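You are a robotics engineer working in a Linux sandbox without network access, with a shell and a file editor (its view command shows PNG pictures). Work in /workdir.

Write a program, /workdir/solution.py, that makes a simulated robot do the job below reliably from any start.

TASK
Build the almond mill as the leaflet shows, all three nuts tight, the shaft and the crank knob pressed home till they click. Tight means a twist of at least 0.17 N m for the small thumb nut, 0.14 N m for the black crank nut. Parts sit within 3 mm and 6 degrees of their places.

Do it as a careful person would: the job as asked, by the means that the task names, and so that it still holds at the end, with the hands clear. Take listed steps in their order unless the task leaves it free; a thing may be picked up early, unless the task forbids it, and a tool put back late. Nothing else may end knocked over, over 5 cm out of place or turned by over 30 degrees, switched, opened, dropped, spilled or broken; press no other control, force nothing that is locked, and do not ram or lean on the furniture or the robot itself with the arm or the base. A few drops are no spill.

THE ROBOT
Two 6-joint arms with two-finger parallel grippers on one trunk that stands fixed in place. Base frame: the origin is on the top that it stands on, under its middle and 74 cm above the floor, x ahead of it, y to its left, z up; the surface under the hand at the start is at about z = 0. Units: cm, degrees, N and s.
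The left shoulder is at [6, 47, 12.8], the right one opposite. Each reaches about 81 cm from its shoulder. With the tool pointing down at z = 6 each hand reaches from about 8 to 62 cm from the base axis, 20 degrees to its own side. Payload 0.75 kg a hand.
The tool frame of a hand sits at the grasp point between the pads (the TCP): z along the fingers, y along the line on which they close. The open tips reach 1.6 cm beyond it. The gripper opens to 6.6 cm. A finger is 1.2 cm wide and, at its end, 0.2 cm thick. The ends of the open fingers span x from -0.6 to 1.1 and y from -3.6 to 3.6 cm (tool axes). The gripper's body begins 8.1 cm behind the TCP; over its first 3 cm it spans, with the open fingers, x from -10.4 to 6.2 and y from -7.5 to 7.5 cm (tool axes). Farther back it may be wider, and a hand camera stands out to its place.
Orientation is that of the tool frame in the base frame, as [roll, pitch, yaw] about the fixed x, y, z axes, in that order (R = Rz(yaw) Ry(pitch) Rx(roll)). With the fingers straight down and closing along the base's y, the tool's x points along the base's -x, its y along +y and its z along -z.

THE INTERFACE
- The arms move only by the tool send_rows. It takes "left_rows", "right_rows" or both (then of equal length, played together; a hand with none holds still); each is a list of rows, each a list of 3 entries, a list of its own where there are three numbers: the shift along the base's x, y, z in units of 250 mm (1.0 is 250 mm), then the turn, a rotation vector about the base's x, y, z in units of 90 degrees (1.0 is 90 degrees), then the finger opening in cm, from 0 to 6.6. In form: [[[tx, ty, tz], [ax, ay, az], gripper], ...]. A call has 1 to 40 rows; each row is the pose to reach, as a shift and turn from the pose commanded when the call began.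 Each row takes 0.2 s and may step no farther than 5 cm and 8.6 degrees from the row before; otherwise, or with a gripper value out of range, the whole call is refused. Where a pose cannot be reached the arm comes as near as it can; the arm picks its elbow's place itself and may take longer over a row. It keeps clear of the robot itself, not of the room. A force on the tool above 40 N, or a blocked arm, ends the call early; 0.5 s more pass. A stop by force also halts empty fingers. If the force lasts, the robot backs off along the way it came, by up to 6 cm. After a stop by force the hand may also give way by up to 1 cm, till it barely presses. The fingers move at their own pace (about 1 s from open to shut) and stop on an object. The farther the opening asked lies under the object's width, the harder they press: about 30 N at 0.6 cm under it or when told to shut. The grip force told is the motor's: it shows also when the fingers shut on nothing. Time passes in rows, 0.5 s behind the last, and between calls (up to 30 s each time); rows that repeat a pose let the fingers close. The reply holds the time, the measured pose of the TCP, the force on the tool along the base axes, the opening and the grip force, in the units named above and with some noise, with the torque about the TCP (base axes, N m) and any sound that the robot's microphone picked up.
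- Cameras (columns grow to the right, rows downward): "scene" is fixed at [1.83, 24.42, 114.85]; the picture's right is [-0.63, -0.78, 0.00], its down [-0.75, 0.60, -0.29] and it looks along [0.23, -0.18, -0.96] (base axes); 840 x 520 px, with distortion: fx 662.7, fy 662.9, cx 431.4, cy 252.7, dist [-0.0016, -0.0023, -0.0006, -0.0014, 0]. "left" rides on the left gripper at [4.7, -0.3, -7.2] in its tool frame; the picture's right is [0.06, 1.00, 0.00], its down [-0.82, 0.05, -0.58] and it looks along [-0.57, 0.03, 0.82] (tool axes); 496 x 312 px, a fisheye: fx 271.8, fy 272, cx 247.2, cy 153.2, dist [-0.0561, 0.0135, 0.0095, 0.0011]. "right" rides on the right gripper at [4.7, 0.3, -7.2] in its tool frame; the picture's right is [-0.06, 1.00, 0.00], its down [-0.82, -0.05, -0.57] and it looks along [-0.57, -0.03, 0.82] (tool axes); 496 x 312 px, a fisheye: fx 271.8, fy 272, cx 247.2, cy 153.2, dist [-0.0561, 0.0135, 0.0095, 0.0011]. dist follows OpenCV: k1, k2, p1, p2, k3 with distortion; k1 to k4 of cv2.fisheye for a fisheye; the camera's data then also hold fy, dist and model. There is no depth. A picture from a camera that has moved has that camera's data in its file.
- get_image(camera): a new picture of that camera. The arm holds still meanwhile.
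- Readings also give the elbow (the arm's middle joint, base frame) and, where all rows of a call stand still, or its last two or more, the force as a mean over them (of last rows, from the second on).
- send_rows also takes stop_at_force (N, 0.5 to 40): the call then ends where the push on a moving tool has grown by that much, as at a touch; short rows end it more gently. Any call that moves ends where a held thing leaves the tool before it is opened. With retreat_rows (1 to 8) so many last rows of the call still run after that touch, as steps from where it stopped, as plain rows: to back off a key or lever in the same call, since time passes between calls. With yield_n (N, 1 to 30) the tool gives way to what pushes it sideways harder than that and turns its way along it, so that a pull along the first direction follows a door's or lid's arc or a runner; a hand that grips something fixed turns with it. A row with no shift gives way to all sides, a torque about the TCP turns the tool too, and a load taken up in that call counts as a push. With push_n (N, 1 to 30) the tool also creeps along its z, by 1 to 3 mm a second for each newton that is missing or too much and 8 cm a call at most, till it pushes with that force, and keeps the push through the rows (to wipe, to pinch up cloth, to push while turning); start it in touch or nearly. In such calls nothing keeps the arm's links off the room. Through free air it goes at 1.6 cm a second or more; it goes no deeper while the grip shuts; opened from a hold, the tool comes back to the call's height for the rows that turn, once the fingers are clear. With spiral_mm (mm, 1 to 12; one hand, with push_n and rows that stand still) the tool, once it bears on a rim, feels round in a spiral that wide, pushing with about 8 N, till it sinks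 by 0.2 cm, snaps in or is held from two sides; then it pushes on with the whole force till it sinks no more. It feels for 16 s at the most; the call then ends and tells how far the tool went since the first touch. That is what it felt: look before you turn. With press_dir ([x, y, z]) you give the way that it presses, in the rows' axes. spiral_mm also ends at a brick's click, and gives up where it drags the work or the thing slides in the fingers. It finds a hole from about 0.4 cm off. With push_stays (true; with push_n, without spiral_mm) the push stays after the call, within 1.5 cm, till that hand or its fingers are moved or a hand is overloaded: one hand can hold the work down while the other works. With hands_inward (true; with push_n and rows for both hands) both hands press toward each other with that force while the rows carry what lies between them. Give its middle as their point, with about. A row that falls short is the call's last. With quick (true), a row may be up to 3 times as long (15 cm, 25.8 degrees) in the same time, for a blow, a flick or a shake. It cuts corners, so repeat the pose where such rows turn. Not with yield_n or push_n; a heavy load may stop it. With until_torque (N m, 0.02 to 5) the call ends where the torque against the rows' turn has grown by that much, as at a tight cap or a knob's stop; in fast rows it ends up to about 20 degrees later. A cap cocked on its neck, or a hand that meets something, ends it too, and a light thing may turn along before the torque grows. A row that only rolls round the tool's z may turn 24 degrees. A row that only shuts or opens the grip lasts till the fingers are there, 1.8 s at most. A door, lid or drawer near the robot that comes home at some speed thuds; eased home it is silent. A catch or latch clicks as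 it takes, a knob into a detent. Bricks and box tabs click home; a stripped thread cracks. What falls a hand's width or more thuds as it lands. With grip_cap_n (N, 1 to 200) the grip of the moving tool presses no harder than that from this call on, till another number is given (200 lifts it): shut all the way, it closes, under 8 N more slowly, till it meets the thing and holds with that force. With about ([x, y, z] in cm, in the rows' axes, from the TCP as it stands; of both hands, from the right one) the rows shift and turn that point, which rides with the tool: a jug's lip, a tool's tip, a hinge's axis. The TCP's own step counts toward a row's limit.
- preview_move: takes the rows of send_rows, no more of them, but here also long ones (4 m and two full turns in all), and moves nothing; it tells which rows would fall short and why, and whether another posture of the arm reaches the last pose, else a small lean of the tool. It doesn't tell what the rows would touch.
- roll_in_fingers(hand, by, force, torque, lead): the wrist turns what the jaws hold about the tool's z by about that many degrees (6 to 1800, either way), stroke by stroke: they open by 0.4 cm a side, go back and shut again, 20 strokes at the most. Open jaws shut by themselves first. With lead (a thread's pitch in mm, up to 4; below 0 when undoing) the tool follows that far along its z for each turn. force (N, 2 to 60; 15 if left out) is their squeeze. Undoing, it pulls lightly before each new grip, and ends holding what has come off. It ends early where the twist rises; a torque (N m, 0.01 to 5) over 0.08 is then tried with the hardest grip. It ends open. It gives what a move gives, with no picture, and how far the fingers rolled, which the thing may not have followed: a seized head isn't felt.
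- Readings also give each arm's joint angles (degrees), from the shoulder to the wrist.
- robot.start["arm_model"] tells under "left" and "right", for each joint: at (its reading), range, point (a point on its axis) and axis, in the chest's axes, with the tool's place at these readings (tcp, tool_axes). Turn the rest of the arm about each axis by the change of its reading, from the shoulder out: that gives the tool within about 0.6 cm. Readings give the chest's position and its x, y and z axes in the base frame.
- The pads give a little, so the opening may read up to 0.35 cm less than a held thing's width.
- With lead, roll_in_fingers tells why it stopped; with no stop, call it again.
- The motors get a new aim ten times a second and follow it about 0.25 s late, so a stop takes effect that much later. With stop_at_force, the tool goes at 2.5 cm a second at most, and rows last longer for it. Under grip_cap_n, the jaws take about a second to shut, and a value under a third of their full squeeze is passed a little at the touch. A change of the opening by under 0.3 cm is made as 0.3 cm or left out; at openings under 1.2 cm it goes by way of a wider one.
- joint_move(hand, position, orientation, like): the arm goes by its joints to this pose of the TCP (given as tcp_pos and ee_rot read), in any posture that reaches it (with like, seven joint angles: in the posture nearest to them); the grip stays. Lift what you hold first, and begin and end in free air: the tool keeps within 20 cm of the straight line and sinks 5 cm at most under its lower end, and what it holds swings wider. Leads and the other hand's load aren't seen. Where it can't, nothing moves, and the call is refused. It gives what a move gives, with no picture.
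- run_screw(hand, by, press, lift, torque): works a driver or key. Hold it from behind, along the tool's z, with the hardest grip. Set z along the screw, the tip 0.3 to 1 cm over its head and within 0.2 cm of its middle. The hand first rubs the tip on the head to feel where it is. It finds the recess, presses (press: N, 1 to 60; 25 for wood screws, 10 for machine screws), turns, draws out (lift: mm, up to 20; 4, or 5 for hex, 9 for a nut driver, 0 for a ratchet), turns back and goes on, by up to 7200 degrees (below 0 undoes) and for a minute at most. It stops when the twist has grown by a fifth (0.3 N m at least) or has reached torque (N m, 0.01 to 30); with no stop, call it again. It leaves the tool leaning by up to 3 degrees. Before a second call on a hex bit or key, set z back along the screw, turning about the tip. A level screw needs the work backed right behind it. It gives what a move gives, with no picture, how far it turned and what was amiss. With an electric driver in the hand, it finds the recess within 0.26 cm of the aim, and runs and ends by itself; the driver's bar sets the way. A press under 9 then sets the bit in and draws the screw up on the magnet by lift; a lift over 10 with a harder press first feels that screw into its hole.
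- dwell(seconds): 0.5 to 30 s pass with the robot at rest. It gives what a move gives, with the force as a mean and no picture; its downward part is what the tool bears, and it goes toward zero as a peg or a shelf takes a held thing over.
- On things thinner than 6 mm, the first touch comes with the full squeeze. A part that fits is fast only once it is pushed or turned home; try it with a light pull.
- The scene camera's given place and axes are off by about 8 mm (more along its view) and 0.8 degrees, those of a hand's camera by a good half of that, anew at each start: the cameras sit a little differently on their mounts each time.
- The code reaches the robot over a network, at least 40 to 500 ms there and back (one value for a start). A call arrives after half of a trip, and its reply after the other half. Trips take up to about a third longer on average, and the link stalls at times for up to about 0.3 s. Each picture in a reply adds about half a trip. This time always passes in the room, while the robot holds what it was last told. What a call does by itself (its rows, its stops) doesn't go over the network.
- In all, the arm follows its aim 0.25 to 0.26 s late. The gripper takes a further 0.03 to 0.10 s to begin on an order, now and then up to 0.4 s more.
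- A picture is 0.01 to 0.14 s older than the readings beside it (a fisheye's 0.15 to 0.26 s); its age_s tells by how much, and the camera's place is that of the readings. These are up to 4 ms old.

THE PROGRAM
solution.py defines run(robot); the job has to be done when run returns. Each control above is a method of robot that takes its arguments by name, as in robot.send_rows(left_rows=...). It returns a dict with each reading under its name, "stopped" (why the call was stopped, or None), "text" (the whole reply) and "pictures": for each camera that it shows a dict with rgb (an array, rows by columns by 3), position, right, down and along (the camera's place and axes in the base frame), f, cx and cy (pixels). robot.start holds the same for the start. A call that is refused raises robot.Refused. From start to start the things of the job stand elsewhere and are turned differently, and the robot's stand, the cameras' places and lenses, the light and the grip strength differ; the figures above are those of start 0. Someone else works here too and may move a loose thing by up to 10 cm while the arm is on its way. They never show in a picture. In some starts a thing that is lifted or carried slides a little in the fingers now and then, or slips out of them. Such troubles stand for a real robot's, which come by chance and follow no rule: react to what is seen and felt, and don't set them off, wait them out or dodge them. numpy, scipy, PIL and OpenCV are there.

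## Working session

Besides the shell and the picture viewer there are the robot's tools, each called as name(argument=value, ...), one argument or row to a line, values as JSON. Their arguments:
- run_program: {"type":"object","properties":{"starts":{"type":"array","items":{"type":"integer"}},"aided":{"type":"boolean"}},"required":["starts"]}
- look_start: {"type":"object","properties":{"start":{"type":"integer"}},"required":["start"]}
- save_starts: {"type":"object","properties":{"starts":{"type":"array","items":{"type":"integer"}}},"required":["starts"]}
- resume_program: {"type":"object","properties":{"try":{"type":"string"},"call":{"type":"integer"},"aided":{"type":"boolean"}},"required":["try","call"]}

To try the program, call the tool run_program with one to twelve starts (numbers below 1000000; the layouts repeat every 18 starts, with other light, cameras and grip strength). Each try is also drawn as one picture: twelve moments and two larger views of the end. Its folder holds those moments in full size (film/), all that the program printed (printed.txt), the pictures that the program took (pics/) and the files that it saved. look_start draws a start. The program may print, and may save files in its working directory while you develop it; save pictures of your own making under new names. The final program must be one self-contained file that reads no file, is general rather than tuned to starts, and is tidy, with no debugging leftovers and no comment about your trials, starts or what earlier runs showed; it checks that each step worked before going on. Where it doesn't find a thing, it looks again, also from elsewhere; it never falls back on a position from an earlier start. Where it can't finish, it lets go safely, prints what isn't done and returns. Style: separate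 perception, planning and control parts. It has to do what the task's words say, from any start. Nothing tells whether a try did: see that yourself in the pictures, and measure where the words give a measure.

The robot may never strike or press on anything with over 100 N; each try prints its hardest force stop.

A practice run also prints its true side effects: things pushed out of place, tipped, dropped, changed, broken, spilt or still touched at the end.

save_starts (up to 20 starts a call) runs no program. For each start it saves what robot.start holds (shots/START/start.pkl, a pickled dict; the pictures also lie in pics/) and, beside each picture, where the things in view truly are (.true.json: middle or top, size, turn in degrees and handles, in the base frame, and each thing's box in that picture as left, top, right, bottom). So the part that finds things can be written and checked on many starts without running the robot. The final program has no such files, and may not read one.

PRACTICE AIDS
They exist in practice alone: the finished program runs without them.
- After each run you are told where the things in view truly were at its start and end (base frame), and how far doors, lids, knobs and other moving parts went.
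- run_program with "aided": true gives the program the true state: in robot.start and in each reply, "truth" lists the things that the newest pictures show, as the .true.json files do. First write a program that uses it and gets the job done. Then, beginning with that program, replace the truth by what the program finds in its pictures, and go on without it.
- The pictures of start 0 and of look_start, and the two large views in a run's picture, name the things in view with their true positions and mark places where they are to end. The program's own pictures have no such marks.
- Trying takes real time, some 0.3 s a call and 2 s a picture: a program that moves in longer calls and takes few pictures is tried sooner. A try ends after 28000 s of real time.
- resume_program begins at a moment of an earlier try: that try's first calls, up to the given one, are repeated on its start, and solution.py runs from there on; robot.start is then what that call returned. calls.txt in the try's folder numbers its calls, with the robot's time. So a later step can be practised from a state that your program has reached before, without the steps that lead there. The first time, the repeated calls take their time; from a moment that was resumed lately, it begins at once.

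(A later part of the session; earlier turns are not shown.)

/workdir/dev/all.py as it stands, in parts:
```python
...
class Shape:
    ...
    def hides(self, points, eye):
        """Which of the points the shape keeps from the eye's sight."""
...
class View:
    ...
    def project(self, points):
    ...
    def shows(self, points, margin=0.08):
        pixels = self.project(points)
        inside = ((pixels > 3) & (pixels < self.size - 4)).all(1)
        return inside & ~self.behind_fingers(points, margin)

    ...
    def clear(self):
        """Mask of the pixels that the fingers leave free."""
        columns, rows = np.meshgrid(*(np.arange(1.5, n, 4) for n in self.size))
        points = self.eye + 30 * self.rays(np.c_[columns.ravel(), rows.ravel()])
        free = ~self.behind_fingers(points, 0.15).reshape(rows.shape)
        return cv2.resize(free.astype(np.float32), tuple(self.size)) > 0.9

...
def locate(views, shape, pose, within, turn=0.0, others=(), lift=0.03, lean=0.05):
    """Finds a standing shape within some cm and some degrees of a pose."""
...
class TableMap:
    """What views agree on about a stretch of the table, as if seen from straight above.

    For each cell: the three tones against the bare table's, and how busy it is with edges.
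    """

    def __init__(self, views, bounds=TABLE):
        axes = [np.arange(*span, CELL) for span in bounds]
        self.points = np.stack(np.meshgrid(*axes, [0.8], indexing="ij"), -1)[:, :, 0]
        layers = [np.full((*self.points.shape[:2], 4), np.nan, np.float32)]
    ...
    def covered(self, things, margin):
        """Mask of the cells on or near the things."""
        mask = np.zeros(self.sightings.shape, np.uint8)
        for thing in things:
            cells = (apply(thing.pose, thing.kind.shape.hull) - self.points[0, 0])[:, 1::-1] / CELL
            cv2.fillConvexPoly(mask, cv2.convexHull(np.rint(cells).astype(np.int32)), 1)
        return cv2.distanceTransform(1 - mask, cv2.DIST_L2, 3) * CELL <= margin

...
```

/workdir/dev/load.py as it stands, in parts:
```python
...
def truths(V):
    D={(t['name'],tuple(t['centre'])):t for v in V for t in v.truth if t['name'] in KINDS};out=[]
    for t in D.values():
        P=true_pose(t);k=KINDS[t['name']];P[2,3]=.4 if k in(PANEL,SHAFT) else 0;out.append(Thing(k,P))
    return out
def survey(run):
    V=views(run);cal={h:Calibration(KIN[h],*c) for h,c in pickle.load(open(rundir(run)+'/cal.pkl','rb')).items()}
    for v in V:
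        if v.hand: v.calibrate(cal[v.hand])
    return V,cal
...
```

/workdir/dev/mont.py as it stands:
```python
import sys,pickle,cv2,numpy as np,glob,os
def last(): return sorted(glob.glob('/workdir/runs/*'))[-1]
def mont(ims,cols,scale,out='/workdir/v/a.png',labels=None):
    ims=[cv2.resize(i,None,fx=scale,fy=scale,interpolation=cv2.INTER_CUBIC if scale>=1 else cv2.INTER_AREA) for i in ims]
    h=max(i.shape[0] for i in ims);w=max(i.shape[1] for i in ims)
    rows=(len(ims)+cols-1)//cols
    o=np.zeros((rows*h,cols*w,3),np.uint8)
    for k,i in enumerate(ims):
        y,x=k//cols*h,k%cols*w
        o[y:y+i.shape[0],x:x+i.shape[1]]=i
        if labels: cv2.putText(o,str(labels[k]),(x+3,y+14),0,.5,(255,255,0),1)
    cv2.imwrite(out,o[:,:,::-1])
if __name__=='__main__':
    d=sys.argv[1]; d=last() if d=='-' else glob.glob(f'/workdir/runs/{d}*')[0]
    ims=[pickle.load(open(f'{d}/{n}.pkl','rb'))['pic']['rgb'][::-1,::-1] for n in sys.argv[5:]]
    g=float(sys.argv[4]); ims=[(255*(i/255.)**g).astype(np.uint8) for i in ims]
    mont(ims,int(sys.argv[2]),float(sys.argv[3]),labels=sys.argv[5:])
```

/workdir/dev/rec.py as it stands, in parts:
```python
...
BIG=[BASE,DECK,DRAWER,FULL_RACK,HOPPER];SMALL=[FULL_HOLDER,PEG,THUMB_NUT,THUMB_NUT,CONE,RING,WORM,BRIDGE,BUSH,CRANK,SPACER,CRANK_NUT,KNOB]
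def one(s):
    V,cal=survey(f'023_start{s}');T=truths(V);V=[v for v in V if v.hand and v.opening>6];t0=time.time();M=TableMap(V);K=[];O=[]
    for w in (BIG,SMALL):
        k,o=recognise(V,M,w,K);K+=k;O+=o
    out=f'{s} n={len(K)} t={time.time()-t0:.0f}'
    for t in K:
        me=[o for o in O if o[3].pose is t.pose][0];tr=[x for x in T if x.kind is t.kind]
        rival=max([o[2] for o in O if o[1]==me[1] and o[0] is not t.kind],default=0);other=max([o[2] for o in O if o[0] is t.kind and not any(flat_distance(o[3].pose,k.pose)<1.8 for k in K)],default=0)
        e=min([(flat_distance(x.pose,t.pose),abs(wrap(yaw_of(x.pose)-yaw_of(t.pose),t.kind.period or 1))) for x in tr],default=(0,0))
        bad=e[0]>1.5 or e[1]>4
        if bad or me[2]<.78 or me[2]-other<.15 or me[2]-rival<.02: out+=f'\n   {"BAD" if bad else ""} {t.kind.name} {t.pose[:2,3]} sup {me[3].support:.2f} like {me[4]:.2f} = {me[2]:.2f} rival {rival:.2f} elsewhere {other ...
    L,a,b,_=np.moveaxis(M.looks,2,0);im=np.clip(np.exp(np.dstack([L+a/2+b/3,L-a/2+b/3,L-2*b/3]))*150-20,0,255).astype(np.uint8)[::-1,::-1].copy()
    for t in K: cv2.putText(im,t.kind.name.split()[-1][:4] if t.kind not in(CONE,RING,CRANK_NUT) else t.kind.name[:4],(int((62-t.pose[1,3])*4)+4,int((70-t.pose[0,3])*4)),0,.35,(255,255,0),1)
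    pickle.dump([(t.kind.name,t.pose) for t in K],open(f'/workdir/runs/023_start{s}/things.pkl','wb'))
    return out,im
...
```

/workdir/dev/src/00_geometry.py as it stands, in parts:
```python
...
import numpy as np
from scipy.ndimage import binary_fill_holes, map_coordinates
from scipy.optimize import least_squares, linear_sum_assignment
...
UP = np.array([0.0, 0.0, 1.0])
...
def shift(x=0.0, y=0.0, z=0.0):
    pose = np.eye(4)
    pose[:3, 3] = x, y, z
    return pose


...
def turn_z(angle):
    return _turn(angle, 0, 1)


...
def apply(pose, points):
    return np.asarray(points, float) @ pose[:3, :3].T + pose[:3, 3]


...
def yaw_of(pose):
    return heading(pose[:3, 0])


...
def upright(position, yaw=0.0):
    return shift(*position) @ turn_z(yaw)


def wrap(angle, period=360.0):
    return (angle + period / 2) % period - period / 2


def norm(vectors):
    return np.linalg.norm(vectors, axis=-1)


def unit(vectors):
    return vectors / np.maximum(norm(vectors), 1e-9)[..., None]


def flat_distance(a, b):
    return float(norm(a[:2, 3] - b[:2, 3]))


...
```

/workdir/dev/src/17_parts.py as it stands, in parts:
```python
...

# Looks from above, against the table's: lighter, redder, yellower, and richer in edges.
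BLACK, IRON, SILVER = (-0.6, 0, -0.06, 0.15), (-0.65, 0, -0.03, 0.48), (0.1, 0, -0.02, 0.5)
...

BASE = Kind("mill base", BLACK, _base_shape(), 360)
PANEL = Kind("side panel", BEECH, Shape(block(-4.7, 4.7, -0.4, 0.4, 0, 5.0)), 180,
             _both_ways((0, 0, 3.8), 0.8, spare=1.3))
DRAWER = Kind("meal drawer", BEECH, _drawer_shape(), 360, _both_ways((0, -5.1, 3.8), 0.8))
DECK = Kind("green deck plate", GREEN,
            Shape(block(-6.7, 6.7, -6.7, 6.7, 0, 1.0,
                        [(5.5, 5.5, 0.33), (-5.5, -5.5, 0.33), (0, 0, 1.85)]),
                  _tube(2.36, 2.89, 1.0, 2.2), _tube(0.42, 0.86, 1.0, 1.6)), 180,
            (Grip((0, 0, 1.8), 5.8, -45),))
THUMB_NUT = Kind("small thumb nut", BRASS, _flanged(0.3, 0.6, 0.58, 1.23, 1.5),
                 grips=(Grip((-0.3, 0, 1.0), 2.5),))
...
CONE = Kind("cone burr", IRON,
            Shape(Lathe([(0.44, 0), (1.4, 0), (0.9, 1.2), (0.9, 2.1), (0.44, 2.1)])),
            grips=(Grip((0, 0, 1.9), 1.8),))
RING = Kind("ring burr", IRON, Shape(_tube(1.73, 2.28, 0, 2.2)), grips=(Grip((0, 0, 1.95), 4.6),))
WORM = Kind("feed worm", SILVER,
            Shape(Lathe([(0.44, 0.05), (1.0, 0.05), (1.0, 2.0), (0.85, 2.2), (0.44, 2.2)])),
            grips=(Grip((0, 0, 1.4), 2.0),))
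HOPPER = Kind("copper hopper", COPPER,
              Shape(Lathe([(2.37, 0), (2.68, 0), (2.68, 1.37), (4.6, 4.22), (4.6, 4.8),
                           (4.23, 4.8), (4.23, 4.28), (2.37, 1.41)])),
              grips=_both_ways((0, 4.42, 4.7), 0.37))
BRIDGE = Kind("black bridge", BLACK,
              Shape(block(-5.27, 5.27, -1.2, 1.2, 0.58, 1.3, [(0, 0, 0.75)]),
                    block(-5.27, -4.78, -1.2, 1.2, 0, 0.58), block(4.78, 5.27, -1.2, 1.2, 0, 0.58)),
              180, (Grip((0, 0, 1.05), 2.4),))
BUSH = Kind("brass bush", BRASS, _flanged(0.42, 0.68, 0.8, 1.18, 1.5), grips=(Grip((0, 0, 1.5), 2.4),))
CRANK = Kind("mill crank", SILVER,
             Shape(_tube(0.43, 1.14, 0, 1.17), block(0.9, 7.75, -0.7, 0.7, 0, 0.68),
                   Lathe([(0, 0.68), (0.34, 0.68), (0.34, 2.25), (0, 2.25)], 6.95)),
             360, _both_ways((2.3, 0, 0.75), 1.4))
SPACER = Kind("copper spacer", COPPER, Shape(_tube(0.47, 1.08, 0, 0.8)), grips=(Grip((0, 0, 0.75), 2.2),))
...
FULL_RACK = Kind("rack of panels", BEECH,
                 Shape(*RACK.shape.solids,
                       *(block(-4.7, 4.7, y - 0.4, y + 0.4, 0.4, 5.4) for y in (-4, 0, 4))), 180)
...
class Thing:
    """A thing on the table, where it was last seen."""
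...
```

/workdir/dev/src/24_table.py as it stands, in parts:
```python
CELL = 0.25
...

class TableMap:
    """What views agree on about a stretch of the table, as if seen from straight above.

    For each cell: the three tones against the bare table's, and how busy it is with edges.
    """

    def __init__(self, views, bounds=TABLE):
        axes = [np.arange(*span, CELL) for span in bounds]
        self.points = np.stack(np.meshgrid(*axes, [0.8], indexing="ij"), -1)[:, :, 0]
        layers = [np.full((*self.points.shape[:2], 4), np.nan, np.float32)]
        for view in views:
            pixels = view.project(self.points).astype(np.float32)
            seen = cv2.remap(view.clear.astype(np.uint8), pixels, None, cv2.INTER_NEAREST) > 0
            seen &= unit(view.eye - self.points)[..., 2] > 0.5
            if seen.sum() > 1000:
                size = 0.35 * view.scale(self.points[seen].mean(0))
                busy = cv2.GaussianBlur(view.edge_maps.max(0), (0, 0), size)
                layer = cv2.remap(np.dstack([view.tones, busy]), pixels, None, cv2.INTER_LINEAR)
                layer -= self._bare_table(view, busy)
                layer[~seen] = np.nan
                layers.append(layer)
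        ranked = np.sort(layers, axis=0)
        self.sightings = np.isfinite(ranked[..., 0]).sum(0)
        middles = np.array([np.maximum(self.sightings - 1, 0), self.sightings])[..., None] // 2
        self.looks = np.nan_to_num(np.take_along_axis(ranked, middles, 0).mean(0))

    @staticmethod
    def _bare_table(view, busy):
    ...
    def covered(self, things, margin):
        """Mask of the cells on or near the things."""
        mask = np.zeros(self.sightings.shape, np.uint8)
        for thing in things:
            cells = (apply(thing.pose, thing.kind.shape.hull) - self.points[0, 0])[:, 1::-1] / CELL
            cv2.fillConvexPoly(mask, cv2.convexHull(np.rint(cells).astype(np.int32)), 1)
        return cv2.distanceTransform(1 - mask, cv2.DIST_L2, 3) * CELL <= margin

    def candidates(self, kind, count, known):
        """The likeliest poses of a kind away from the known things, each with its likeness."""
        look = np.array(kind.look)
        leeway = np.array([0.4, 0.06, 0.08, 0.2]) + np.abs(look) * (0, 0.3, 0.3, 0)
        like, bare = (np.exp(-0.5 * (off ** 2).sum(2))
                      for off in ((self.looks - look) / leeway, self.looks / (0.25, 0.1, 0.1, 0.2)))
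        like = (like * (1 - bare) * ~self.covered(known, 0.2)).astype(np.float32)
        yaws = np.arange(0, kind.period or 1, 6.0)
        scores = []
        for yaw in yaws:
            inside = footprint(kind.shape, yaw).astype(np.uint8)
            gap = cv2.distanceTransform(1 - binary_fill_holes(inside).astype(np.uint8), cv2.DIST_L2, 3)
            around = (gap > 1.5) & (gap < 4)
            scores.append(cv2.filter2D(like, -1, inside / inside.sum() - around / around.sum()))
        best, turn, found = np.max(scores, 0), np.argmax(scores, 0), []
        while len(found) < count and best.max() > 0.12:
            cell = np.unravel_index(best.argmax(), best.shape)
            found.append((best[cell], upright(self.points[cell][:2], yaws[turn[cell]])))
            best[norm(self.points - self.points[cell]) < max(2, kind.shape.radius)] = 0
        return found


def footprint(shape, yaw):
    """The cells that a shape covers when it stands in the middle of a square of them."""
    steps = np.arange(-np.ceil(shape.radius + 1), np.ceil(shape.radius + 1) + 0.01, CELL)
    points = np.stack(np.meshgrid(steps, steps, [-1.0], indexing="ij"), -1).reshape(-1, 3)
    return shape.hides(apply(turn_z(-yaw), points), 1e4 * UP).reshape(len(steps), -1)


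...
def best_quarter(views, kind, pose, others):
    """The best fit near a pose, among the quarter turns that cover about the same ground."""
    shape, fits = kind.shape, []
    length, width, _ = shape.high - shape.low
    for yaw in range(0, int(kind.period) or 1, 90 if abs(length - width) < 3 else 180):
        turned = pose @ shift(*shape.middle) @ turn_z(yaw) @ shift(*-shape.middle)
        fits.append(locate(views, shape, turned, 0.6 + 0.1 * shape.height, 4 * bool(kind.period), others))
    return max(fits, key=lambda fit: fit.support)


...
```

View /workdir/v/a.png

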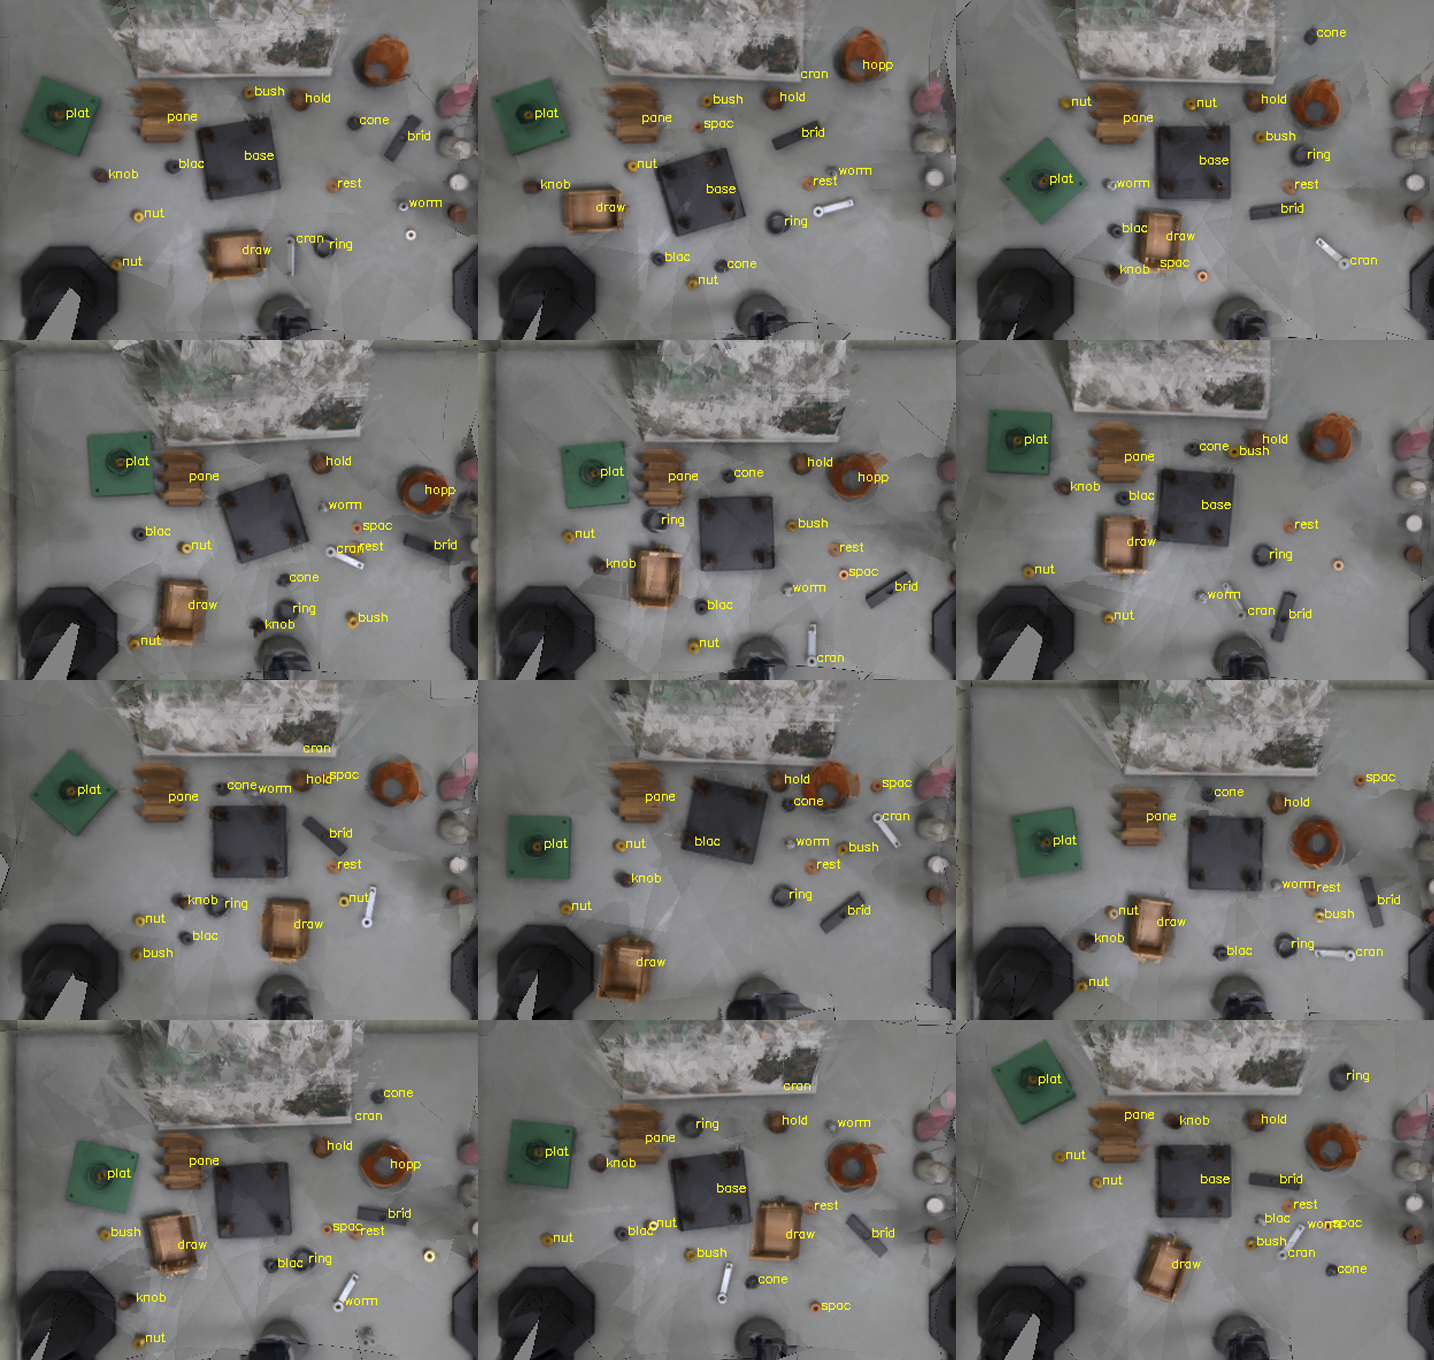

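```bash
cd /workdir/dev; python3 - <<'E'
s=open('src/24_table.py').read()
a=s.index("        look = np.array(kind.look)");b=s.index("        best, turn, found")
s=s[:a]+'''        look = np.array(kind.look)
        leeway = np.array([0.5, 0.08, 0.1, 0.25]) + np.abs(look) * (0, 0.3, 0.3, 0)
        filled = self.filled * ~self.covered(known, 0.5)
        like = filled * (0.5 + 0.5 * bell((self.looks - look) / leeway))
        yaws, scores = np.arange(0, kind.period or 1, 6.0), []
        for yaw in yaws:
            inside = footprint(kind.shape, yaw)
            gap = distance_transform_edt(~binary_fill_holes(inside)) * CELL - 0.1 * kind.shape.height
            around = (gap > 0.3) & (gap < 0.9)
            scores.append(cv2.filter2D(like, -1, inside / inside.sum())
                          - cv2.filter2D(filled, -1, around / around.sum()))
'''+s[b:]
s=s.replace("""middles, 0).mean(0))
""","""middles, 0).mean(0))
        self.filled = 1 - bell(self.looks / (0.25, 0.1, 0.1, 0.2))
""")
s=s.replace('''class TableMap:''','''def bell(offsets):
    return np.exp(-0.5 * (offsets ** 2).sum(-1))


class TableMap:''')
s=s.replace("steps = np.arange(-np.ceil(shape.radius + 1), np.ceil(shape.radius + 1) + 0.01, CELL)","steps = np.arange(-np.ceil(shape.radius + 2), np.ceil(shape.radius + 2) + 0.01, CELL)")
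s=s.replace("0.6 + 0.1 * shape.height","min(1.8, 0.5 + 0.25 * shape.height)")
open('src/24_table.py','w').write(s)
s=open('src/00_geometry.py').read()
s=s.replace("import binary_fill_holes, map_coordinates","import binary_fill_holes, distance_transform_edt, map_coordinates")
open('src/00_geometry.py','w').write(s)
s=open('rec.py').read()
s=s.replace("o[1]==me[1] and","flat_distance(o[3].pose,t.pose)<1.8 and").replace("out=f'{s} n={len(K)} t={time.time()-t0:.0f}'","out=f'{s} n={len(K)} t={time.time()-t0:.0f} '+str([k.name for k in BIG+SMALL if not any(t.kind is k for t in K)])")
open('rec.py','w').write(s)
E
time python3 rec.py
```

```text
18 n=15 t=24 ['green deck plate', 'copper spacer']
   BAD meal drawer [14.86  9.51] sup 0.62 like 0.38 = 0.74 rival 0.42 elsewhere 0.49 err [  0.82 179.5 ]
    copper hopper [ 54.15 -20.13] sup 0.73 like 0.13 = 0.77 rival 0.33 elsewhere 0.29 err [0.39 0.  ]
   BAD brass bush [ 19.06 -27.43] sup 0.60 like 0.31 = 0.69 rival 0.71 elsewhere 0.39 err [45.98  0.  ]
19 n=15 t=25 ['copper hopper', 'shaft in its holder', 'crank knob']
   BAD meal drawer [24.12 38.09] sup 0.53 like 0.44 = 0.66 rival 0.39 elsewhere 0.56 err [2.   1.17]
   BAD small thumb nut [27.6  32.21] sup 0.46 like 0.30 = 0.55 rival 0.52 elsewhere 0.31 err [7.51 0.  ]
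   BAD feed worm [ 25.92 -18.88] sup 0.47 like 0.49 = 0.62 rival 0.00 elsewhere 0.71 err [6.01 0.  ]
   BAD brass bush [ 8.38 15.01] sup 0.69 like 0.29 = 0.78 rival 0.79 elsewhere 0.00 err [39.22  0.  ]
20 n=15 t=25 ['copper hopper', 'shaft in its holder']
   BAD meal drawer [18.81 17.36] sup 0.64 like 0.37 = 0.75 rival 0.00 elsewhere 0.32 err [  0.64 178.87]
    small thumb nut [47.14 37.83] sup 0.76 like 0.31 = 0.86 rival 0.87 elsewhere 0.36 err [0.43 0.  ]
21 n=16 t=25 ['feed worm', 'crank knob']
   BAD meal drawer [12.83 22.08] sup 0.58 like 0.36 = 0.69 rival 0.51 elsewhere 0.54 err [  1.04 179.47]
    copper hopper [ 36.53 -29.39] sup 0.67 like 0.14 = 0.71 rival 0.00 elsewhere 0.34 err [0.56 0.  ]
22 n=17 t=24 ['copper hopper']
   BAD meal drawer [17.66 23.23] sup 0.51 like 0.43 = 0.64 rival 0.34 elsewhere 0.31 err [  0.85 179.66]
    small thumb nut [ 3.27 14.86] sup 0.74 like 0.35 = 0.84 rival 0.86 elsewhere 0.34 err [0.24 0.  ]
    feed worm [15.36 -5.43] sup 0.60 like 0.39 = 0.72 rival 0.73 elsewhere 0.53 err [0.34 0.  ]
   BAD black bridge [  2.81 -10.72] sup 0.42 like 0.31 = 0.52 rival 0.00 elsewhere 0.47 err [20.86 57.4 ]
23 n=16 t=24 ['brass bush']
    meal drawer [24.73 25.8 ] sup 0.61 like 0.35 = 0.72 rival 0.37 elsewhere 0.31 err [0.57 0.28]
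    small thumb nut [ 9.32 28.56] sup 0.82 like 0.32 = 0.92 rival 0.90 elsewhere 0.33 err [0.26 0.  ]
    feed worm [13.92  8.28] sup 0.64 like 0.46 = 0.78 rival 0.75 elsewhere 0.49 err [0.17 0.  ]
   BAD black bridge [26.19 30.23] sup 0.45 like 0.40 = 0.57 rival 0.00 elsewhere 0.45 err [42.91 15.25]
24 n=16 t=26 ['green deck plate']
   BAD meal drawer [16.67 -0.83] sup 0.59 like 0.47 = 0.73 rival 0.45 elsewhere 0.51 err [  0.89 179.53]
    rack of panels [40.9  26.36] sup 0.60 like 0.37 = 0.71 rival 0.28 elsewhere 0.39 err [0 0]
    ring burr [20.52 14.19] sup 0.63 like 0.41 = 0.75 rival 0.00 elsewhere 0.00 err [0.3 0. ]
   BAD feed worm [ 23.68 -19.16] sup 0.45 like 0.51 = 0.60 rival 0.00 elsewhere 0.41 err [34.  0.]
25 n=15 t=22 ['copper hopper', 'shaft in its holder', 'black crank nut']
    meal drawer [ 9.25 28.47] sup 0.48 like 0.28 = 0.56 rival 0.38 elsewhere 0.53 err [1.46 0.42]
    small thumb nut [20.17 42.51] sup 0.78 like 0.25 = 0.85 rival 0.86 elsewhere 0.34 err [0.35 0.  ]
    feed worm [34.1  -6.06] sup 0.65 like 0.41 = 0.77 rival 0.67 elsewhere 0.51 err [0.19 0.  ]
26 n=15 t=28 ['copper hopper', 'crank knob']
   BAD meal drawer [17.8  17.89] sup 0.56 like 0.26 = 0.63 rival 0.00 elsewhere 0.51 err [ 1.87 89.36]
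   BAD small thumb nut [11.48 17.1 ] sup 0.48 like 0.21 = 0.54 rival 0.50 elsewhere 0.42 err [13.18  0.  ]
    black bridge [ 22.03 -28.31] sup 0.59 like 0.25 = 0.66 rival 0.00 elsewhere 0.47 err [0.61 1.81]
27 n=16 t=24 ['crank knob']
   BAD meal drawer [22.41 24.82] sup 0.54 like 0.44 = 0.67 rival 0.45 elsewhere 0.38 err [  0.47 179.97]
   BAD small thumb nut [15.65 24.8 ] sup 0.42 like 0.29 = 0.51 rival 0.55 elsewhere 0.50 err [15.87  0.  ]
   BAD feed worm [ 13.97 -15.09] sup 0.45 like 0.43 = 0.58 rival 0.00 elsewhere 0.48 err [12.34  0.  ]
   BAD brass bush [23.24 38.91] sup 0.76 like 0.44 = 0.90 rival 0.90 elsewhere 0.00 err [70.52  0.  ]
28 n=15 t=28 ['rack of panels', 'crank knob']
   BAD meal drawer [23.3  -3.79] sup 0.60 like 0.44 = 0.73 rival 0.35 elsewhere 0.36 err [  0.94 179.28]
    feed worm [ 46.79 -15.07] sup 0.60 like 0.34 = 0.70 rival 0.69 elsewhere 0.53 err [0.39 0.  ]
   BAD black bridge [23.48  0.95] sup 0.46 like 0.30 = 0.55 rival 0.00 elsewhere 0.47 err [23.85 46.24]
    brass bush [18.72 15.48] sup 0.76 like 0.52 = 0.91 rival 0.92 elsewhere 0.36 err [0.26 0.  ]
29 n=15 t=26 ['feed worm', 'black crank nut', 'crank knob']
   BAD meal drawer [15.5  16.44] sup 0.61 like 0.40 = 0.73 rival 0.38 elsewhere 0.51 err [  0.65 179.31]
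    copper hopper [ 41.39 -19.72] sup 0.71 like 0.15 = 0.75 rival 0.30 elsewhere 0.19 err [0.09 0.  ]
    cone burr [ 15.11 -19.85] sup 0.63 like 0.72 = 0.85 rival 0.71 elsewhere 0.72 err [0.15 0.  ]
real	2m32.809s
user	4m55.932s
sys	0m4.305s
```

```bash
cd /workdir/dev; cat > t.py <<'E'
from load import *
from multiprocessing import Pool
def one(s):
    V,cal=survey(f'023_start{s}');T=truths(V);V=[v for v in V if v.hand and v.opening>6];M=TableMap(V)
    pickle.dump((M.looks,[(t.kind.name,t.pose) for t in T]),open(f'/tmp/m{s}.pkl','wb'))
    f=M.filled;thick=distance_transform_edt(f>.35)*CELL>4;sc=distance_transform_edt(~thick)*CELL<4.2
    return np.dstack([f*255,f*255,sc*255]).astype(np.uint8)[::-1,::-1]
with Pool(2) as p: R=p.map(one,range(18,30))
mont(R,3,1.1)
E
time python3 t.py
```

```text
real	0m11.074s
user	0m16.474s
sys	0m1.423s
```

View /workdir/v/a.png

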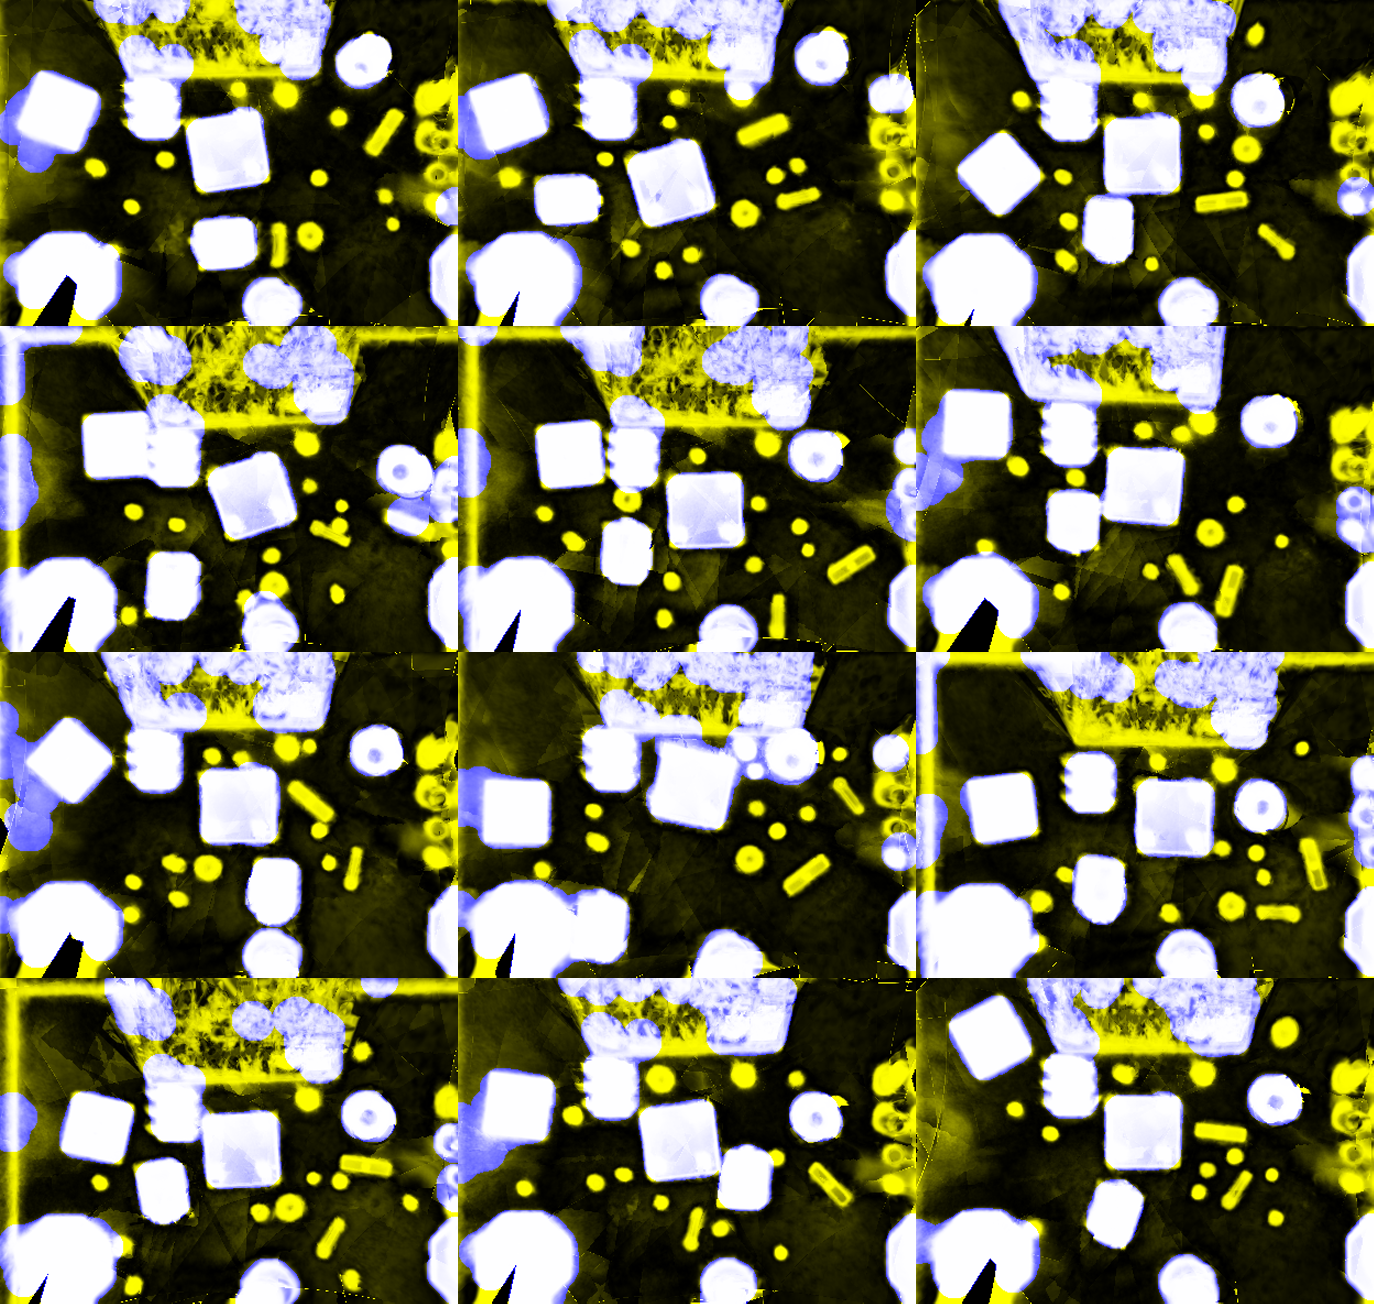

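```bash
cd /workdir/dev; cat > src/24_table.py <<'E'

CELL = 0.25
STOREY = 0.5
TABLE = ((-4.0, 70.0), (-42.0, 62.0))


def bell(offsets):
    return np.exp(-0.5 * (offsets ** 2).sum(-1))


class TableMap:
    """What views agree on about a stretch of the table, as if seen from straight above."""

    def __init__(self, views, bounds=TABLE):
        axes = [np.arange(*span, CELL) for span in bounds]
        self.points = np.stack(np.meshgrid(*axes, [0.0], indexing="ij"), -1)[:, :, 0]
        self.views, self._edges = views, {}

    def _from_above(self, view, level):
        """A view's tones on a level, and the cells that it shows there."""
        points = self.points + UP * level
        pixels = view.project(points).astype(np.float32)
        seen = cv2.remap(view.clear.astype(np.uint8), pixels, None, cv2.INTER_NEAREST)
        seen = cv2.erode(seen, np.ones((3, 3), np.uint8)) * (unit(view.eye - points)[..., 2] > 0.5)
        return cv2.remap(view.tones, pixels, None, cv2.INTER_LINEAR), seen > 0

    @cached_property
    def looks(self):
        """Each cell's middling tones, against those of the bare table."""
        layers = []
        for view in self.views:
            tones, seen = self._from_above(view, 0.8)
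            samples = view.tones[view.clear][::7]
            bare = np.median(samples[samples[:, 0] > np.percentile(samples[:, 0], 25)], axis=0)
            layers.append(np.where(seen[..., None], tones - bare, np.nan))
        ranked = np.sort(layers, axis=0)
        count = np.isfinite(ranked).sum(0)
        middles = np.array([np.maximum(count - 1, 0), count]) // 2
        return np.nan_to_num(np.take_along_axis(ranked, middles, 0).mean(0))

    def edges(self, storey):
        """The edges on a level, as complex numbers with twice the angle of their normal."""
        if storey not in self._edges:
            total, weight = 0, 0.5
            for view in self.views:
                tones, seen = self._from_above(view, storey * STOREY)
                dx, dy = (cv2.Scharr(tones, cv2.CV_32F, *order) / 32 for order in ((0, 1), (1, 0)))
                doubled = ((dx + 1j * dy) ** 2).sum(2)
                total = total + seen * doubled / (np.abs(doubled) + 0.06 ** 2)
                weight = weight + seen
            self._edges[storey] = (total / weight).astype(np.complex64)
        return self._edges[storey]

    def covered(self, things, margin):
        """Mask of the cells on or near the things."""
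        mask = np.zeros(self.points.shape[:2], np.uint8)
        for thing in things:
            cells = (apply(thing.pose, thing.kind.shape.hull) - self.points[0, 0])[:, 1::-1] / CELL
            cv2.fillConvexPoly(mask, cv2.convexHull(np.rint(cells).astype(np.int32)), 1)
        return cv2.distanceTransform(1 - mask, cv2.DIST_L2, 3) * CELL <= margin

    def likeness(self, kind, known):
        """How much the ground round each cell is coloured like a kind, known things left out."""
        look = np.array(kind.look)
        leeway = np.array([0.5, 0.08, 0.1]) + np.abs(look) * (0, 0.4, 0.4)
        like = bell((self.looks - look) / leeway) * ~self.covered(known, 0.3)
        size = 1 + 2 * int(0.4 * (kind.shape.high - kind.shape.low)[:2].min() / CELL)
        return cv2.blur(like, (size, size)) * ~self.covered(known, 0.5)

    def candidates(self, kind, count, known):
        """The likeliest poses of a kind beside the known things, each with its likeness."""
        shape, likeness = kind.shape, self.likeness(kind, known)
        points, directions = shape.edges(1e3 * UP, 0.3 + shape.radius / 10)
        level = (np.abs(directions[:, 2]) < 0.1) & ~shape.hides(points + 0.01 * UP, 1e3 * UP)
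        points, directions = points[level] - shape.middle * (1, 1, 0), directions[level]
        cells = np.argwhere(likeness > (0.4 if shape.radius > 6 and shape.height > 2.3 else 0.01))
        scores, yaws = [], np.arange(0, kind.period or 1, 4.0)
        margin = int(shape.radius / CELL) + 2
        storeys, order = np.unique(np.rint(points[:, 2] / STOREY), return_inverse=True)
        edges = np.array([np.pad(self.edges(storey), margin) for storey in storeys])
        strides = np.array(edges.strides) // edges.itemsize
        for yaw in yaws:
            steps = np.c_[order, np.rint(apply(turn_z(yaw), points)[:, :2] / CELL).astype(int)]
            normals = apply(turn_z(yaw + 90), directions) @ (1, -1j, 0)
            met = edges.take((steps @ strides)[:, None] + (cells + margin) @ strides[1:])
            scores.append(((normals ** 2).astype(np.complex64) @ met).real / len(points))
        spots, found = self.points[tuple(cells.T)], []
        best = np.max(scores, 0) * (0.5 + 0.5 * likeness[tuple(cells.T)])
        while len(found) < count and best.max(initial=0) > 0.05:
            index = best.argmax()
            pose = upright(spots[index], yaws[np.argmax(scores, 0)[index]])
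            found.append((likeness[tuple(cells[index])], pose @ shift(*-shape.middle[:2]), best[index]))
            best[norm(spots - spots[index]) < 2] = 0
        return found
E
python3 - <<'E'
s=open('src/17_parts.py').read()
a=s.index("# Looks from above");b=s.index('BASE = Kind')
s=s[:a]+'''# Looks from above: how much lighter, redder and yellower than the table.
BLACK, SILVER, GREEN = (-0.6, 0, -0.04), (0.1, 0, -0.02), (-0.5, -0.33, 0)
BRASS, COPPER = (-0.28, 0.18, 0.65), (-0.3, 0.33, 0.45)
BEECH, WALNUT = (-0.4, 0.24, 0.35), (-0.85, 0.2, 0.18)

'''+s[b:]
open('src/17_parts.py','w').write(s.replace('IRON','BLACK'))
E
cat > t.py <<'E'
from load import *
from multiprocessing import Pool
def one(s):
    V,cal=survey(f'023_start{s}');T=truths(V);V=[v for v in V if v.hand and v.opening>6];M=TableMap(V);t0=time.time();o=[]
    P=[t.pose for t in T if t.kind is PANEL];T.append(Thing(FULL_RACK,upright(np.mean(P,0)[:2,3],yaw_of(P[0]))))
    big=[t for t in T if t.kind in(BASE,DECK,DRAWER,FULL_RACK,HOPPER)]
    for k in (BASE,DECK,DRAWER,FULL_RACK,HOPPER,THUMB_NUT,CONE,RING,WORM,BRIDGE,BUSH,CRANK,SPACER):
        C=M.candidates(k,12,[] if any(t.kind is k for t in big) else big)
        for t in T:
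            if t.kind is k:
                d=[norm((apply(c[1],k.shape.middle)-apply(t.pose,k.shape.middle))[:2]) for c in C];i=np.argmin(d)
                o.append(f'{k.name.split()[-1][:4]}:'+(f'{i}/{C[i][2]:.2f}'+(f'/{wrap(yaw_of(C[i][1])-yaw_of(t.pose),k.period):.0f}' if k.period else '') if d[i]<1.6 else 'XX'))
    return f'{s} {time.time()-t0:.0f}s '+' '.join(o)
with Pool(2) as p:
    for o in p.imap(one,range(18,30)): print(o)
E
time python3 t.py
```

```text
18 28s base:0/0.37/1 plat:0/0.47/0 draw:0/0.55/-0 pane:0/0.38/2 hopp:0/0.50 nut:2/0.48 nut:0/0.58 burr:0/0.50 burr:0/0.47 worm:0/0.48 brid:0/0.53/-2 bush:1/0.55 cran:8/0.28/2 spac:1/0.39
19 25s base:0/0.31/91 plat:0/0.45/2 draw:0/0.57/2 pane:0/0.37/2 hopp:0/0.50 nut:0/0.50 nut:2/0.40 burr:0/0.50 burr:0/0.54 worm:1/0.30 brid:0/0.47/0 bush:1/0.50 cran:0/0.41/-1 spac:0/0.48
20 18s base:0/0.30/-90 plat:0/0.51/-1 draw:0/0.53/0 pane:0/0.43/2 hopp:0/0.51 nut:1/0.55 nut:2/0.49 burr:0/0.42 burr:0/0.57 worm:0/0.46 brid:0/0.53/-1 bush:0/0.63 cran:0/0.37/-1 spac:0/0.50
21 16s base:0/0.35/90 plat:0/0.53/-1 draw:0/0.50/-1 pane:0/0.44/2 hopp:0/0.49 nut:2/0.40 nut:0/0.47 burr:0/0.51 burr:0/0.56 worm:0/0.32 brid:0/0.46/-1 bush:1/0.50 cran:0/0.43/0 spac:0/0.57
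22 17s base:0/0.35/0 plat:0/0.47/-2 draw:0/0.51/1 pane:0/0.48/-2 hopp:0/0.54 nut:2/0.50 nut:1/0.57 burr:0/0.47 burr:0/0.53 worm:0/0.39 brid:0/0.52/2 bush:0/0.61 cran:0/0.32/1 spac:0/0.51
23 21s base:0/0.32/-1 plat:0/0.48/-1 draw:0/0.55/0 pane:0/0.39/-2 hopp:0/0.49 nut:1/0.51 nut:0/0.52 burr:0/0.47 burr:0/0.58 worm:0/0.46 brid:0/0.47/1 bush:0/0.53 cran:3/0.29/-2 spac:0/0.45
24 16s base:0/0.32/90 plat:0/0.47/-1 draw:0/0.53/1 pane:0/0.37/-2 hopp:0/0.52 nut:2/0.38 nut:1/0.41 burr:1/0.44 burr:0/0.47 worm:2/0.25 brid:0/0.53/-1 bush:0/0.53 cran:0/0.39/-2 spac:0/0.45
25 16s base:0/0.31/-90 plat:0/0.55/-1 draw:0/0.50/-1 pane:0/0.42/-2 hopp:0/0.50 nut:0/0.59 nut:2/0.53 burr:0/0.44 burr:0/0.56 worm:0/0.39 brid:0/0.57/0 bush:1/0.60 cran:0/0.36/3 spac:0/0.56
26 18s base:0/0.33/0 plat:0/0.49/0 draw:0/0.47/1 pane:0/0.47/-2 hopp:0/0.51 nut:1/0.35 nut:2/0.32 burr:0/0.44 burr:0/0.49 worm:0/0.34 brid:0/0.52/1 bush:0/0.52 cran:0/0.32/0 spac:0/0.55
27 13s base:0/0.35/-1 plat:0/0.50/-1 draw:0/0.53/-1 pane:0/0.49/-2 hopp:0/0.51 nut:1/0.37 nut:0/0.53 burr:0/0.44 burr:0/0.52 worm:11/0.17 brid:0/0.55/-1 bush:1/0.38 cran:0/0.33/-2 spac:0/0.63
28 11s base:0/0.31/-1 plat:0/0.50/1 draw:0/0.56/0 pane:0/0.42/-2 hopp:0/0.53 nut:2/0.38 nut:1/0.56 burr:0/0.49 burr:0/0.48 worm:2/0.27 brid:0/0.49/0 bush:0/0.60 cran:0/0.31/-0 spac:0/0.48
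29 13s base:0/0.31/-90 plat:0/0.46/0 draw:0/0.54/2 pane:0/0.41/-2 hopp:0/0.52 nut:1/0.51 nut:0/0.60 burr:0/0.44 burr:0/0.49 worm:0/0.37 brid:0/0.51/1 bush:2/0.51 cran:0/0.36/-3 spac:0/0.61
real	1m49.884s
user	1m53.579s
sys	0m28.390s
```

```bash
cd /workdir/dev; python3 - <<'E'
s=open('src/24_table.py').read()
a=s.index("    def candidates(")
s=s[:a]+'''    def matches(self, shape, cells, yaws):
        """How well a shape's upper edges fit with its middle on each cell, for each turn."""
        points, directions = shape.edges(1e3 * UP, 0.3 + shape.radius / 10)
        level = (np.abs(directions[:, 2]) < 0.1) & ~shape.hides(points + 0.01 * UP, 1e3 * UP)
        points, normals = points[level] - shape.middle * (1, 1, 0), directions[level] @ (1j, 1, 0)
        weights = (np.abs(normals ** 2 - normals[:, None] ** 2) < 0.7).sum(1) ** -0.5
        storeys, order = np.unique(np.rint(points[:, 2] / STOREY), return_inverse=True)
        margin = int(shape.radius / CELL) + 2
        edges = np.array([np.pad(self.edges(storey), margin) for storey in storeys])
        strides = np.array(edges.strides) // edges.itemsize
        starts = (cells + margin) @ strides[1:]
        for yaw in yaws:
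            steps = np.c_[order, np.rint(apply(turn_z(yaw), points)[:, :2] / CELL).astype(int)]
            factors = normals ** 2 * np.exp(-2j * np.radians(yaw)) * weights / weights.sum()
            yield sum(edges.take(starts + step) * complex(factor)
                      for step, factor in zip(steps @ strides, factors)).real

    def candidates(self, kind, count, known):
        """The likeliest poses of a kind beside the known things, each with its likeness."""
        shape, likeness = kind.shape, self.likeness(kind, known)
        possible = likeness > (0.3 if shape.radius > 6 and shape.height > 2.3 else 0.01)
        spots, likeness = self.points[possible], likeness[possible]
        yaws = np.arange(0, kind.period or 1, 4.0)
        scores = np.array(list(self.matches(shape, np.argwhere(possible), yaws)))
        best, found = scores.max(0) * (1 + likeness), []
        while len(found) < count and best.max(initial=0) > 0.1:
            index = best.argmax()
            middle = upright(spots[index], yaws[scores[:, index].argmax()])
            found.append((likeness[index], middle @ shift(*-shape.middle[:2])))
            best[norm(spots - spots[index]) < max(2, shape.radius / 2)] = 0
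        return found


def nearest_views(views, shape, pose, count=5):
    middle = apply(pose, shape.middle)
    shown = [view for view in views if view.shows(apply(pose, shape.hull), 0.2).mean() > 0.4]
    return sorted(shown, key=lambda view: norm(view.eye - middle))[:count]


def bodies_near(things, pose, but=None):
    return [thing.body for thing in things
            if thing is not but and flat_distance(thing.pose, pose) < 8 + thing.kind.shape.radius]


def best_quarter(views, kind, pose, others):
    """The best fit near a pose, among the quarter turns that cover the same ground."""
    shape = kind.shape
    length, width, _ = shape.high - shape.low
    fit = locate(views, shape, pose, 0.6, 3 * bool(kind.period), others)
    quarters = range(90, int(kind.period), 90) if abs(length - width) < 0.5 else ()
    fits = [fit] + [locate(views, shape, fit.pose @ turn_z(yaw), 0, 0.5, others) for yaw in quarters]
    return max(fits, key=lambda fit: fit.support)


def recognise(table, wanted, known):
    """One thing for each wanted kind that the map's views show beside the known things."""
    sites, offers = [], []
    for kind in dict.fromkeys(wanted):
        count = wanted.count(kind) + (4 if kind.shape.height < 4 else 1)
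        for likeness, pose in table.candidates(kind, count, known):
            views = nearest_views(table.views, kind.shape, pose)
            if views:
                fit = best_quarter(views, kind, pose, bodies_near(known, pose))
                site = next((number for number, other in enumerate(sites)
                             if flat_distance(other, fit.pose) < 1.8), len(sites))
                sites[site:site + 1] = [fit.pose]
                offers.append((kind, site, fit.support + 0.15 * likeness, fit, likeness))
    scores, poses = np.zeros((len(wanted), len(sites))), {}
    for kind, site, score, fit, _ in sorted(offers, key=lambda offer: offer[2]):
        scores[[other is kind for other in wanted], site] = score
        poses[kind, site] = fit.pose
    return [Thing(wanted[row], poses[wanted[row], site])
            for row, site in zip(*linear_sum_assignment(-scores)) if scores[row, site] > 0.5], offers
'''
open('src/24_table.py','w').write(s)
s=open('rec.py').read()
s=s.replace("recognise(V,M,w,K)","recognise(M,w,K)").replace("L,a,b,_=","L,a,b=").replace("me[2]<.78 or me[2]-other<.15","me[2]<.72 or me[2]-other<.12")
open('rec.py','w').write(s)
s=open('src/00_geometry.py').read()
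s=s.replace("import binary_fill_holes, distance_transform_edt, map_coordinates","import map_coordinates")
open('src/00_geometry.py','w').write(s)
E
time python3 rec.py
```

```text
18 n=17 t=31 ['mill crank']
19 n=18 t=34 []
    small thumb nut [ 8.25 15.06] sup 0.70 like 0.81 = 0.82 rival 0.81 elsewhere 0.00 err [0.36 0.  ]
    feed worm [ 32.03 -15.41] sup 0.59 like 0.80 = 0.71 rival 0.67 elsewhere 0.00 err [1.02 0.  ]
20 n=18 t=30 []
    small thumb nut [47.14 37.85] sup 0.75 like 0.84 = 0.87 rival 0.90 elsewhere 0.00 err [0.44 0.  ]
21 n=18 t=38 []
    copper hopper [ 36.53 -29.39] sup 0.67 like 0.32 = 0.72 rival 0.00 elsewhere 0.43 err [0.56 0.  ]
    small thumb nut [ 3.85 32.49] sup 0.80 like 0.84 = 0.93 rival 0.93 elsewhere 0.00 err [0.25 0.  ]
    feed worm [33.36 -8.41] sup 0.54 like 0.80 = 0.66 rival 0.54 elsewhere 0.00 err [0.43 0.  ]
22 n=18 t=39 []
    small thumb nut [ 3.27 14.86] sup 0.74 like 0.87 = 0.87 rival 0.88 elsewhere 0.00 err [0.24 0.  ]
23 n=17 t=29 ['mill crank']
24 n=18 t=47 []
   BAD small thumb nut [ 21.77 -12.91] sup 0.73 like 0.70 = 0.84 rival 0.87 elsewhere 0.00 err [44.75  0.  ]
    feed worm [45.55  6.9 ] sup 0.55 like 0.70 = 0.66 rival 0.38 elsewhere 0.59 err [0.18 0.  ]
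   BAD brass bush [10.   31.86] sup 0.69 like 0.74 = 0.80 rival 0.75 elsewhere 0.00 err [46.49  0.  ]
25 n=18 t=39 []
    small thumb nut [20.17 42.51] sup 0.78 like 0.86 = 0.91 rival 0.91 elsewhere 0.00 err [0.35 0.  ]
   BAD cone burr [34.15 -6.06] sup 0.52 like 0.54 = 0.60 rival 0.77 elsewhere 0.00 err [8.76 0.  ]
   BAD feed worm [66.21 31.37] sup 0.49 like 0.63 = 0.58 rival 0.00 elsewhere 0.00 err [49.13  0.  ]
    black crank nut [42.8  -5.72] sup 0.56 like 0.87 = 0.69 rival 0.85 elsewhere 0.00 err [0 0]
26 n=18 t=22 []
    small thumb nut [19.2  27.73] sup 0.72 like 0.52 = 0.80 rival 0.78 elsewhere 0.00 err [0.11 0.  ]
    small thumb nut [ 3.57 34.07] sup 0.73 like 0.66 = 0.83 rival 0.85 elsewhere 0.00 err [0.13 0.  ]
27 n=17 t=31 ['feed worm']
    small thumb nut [23.23 38.91] sup 0.76 like 0.91 = 0.90 rival 0.90 elsewhere 0.00 err [0.99 0.  ]
    small thumb nut [ 0.1  31.29] sup 0.64 like 0.74 = 0.75 rival 0.74 elsewhere 0.00 err [0.98 0.  ]
    crank knob [ 8.95 33.5 ] sup 0.56 like 0.82 = 0.69 rival 0.00 elsewhere 0.00 err [0 0]
28 n=18 t=26 []
    brass bush [18.72 15.48] sup 0.76 like 0.92 = 0.90 rival 0.90 elsewhere 0.00 err [0.26 0.  ]
29 n=18 t=27 []
    feed worm [26.02 -4.3 ] sup 0.53 like 0.84 = 0.66 rival 0.00 elsewhere 0.00 err [0.16 0.  ]
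real	3m26.773s
user	4m6.157s
sys	0m2.954s
```

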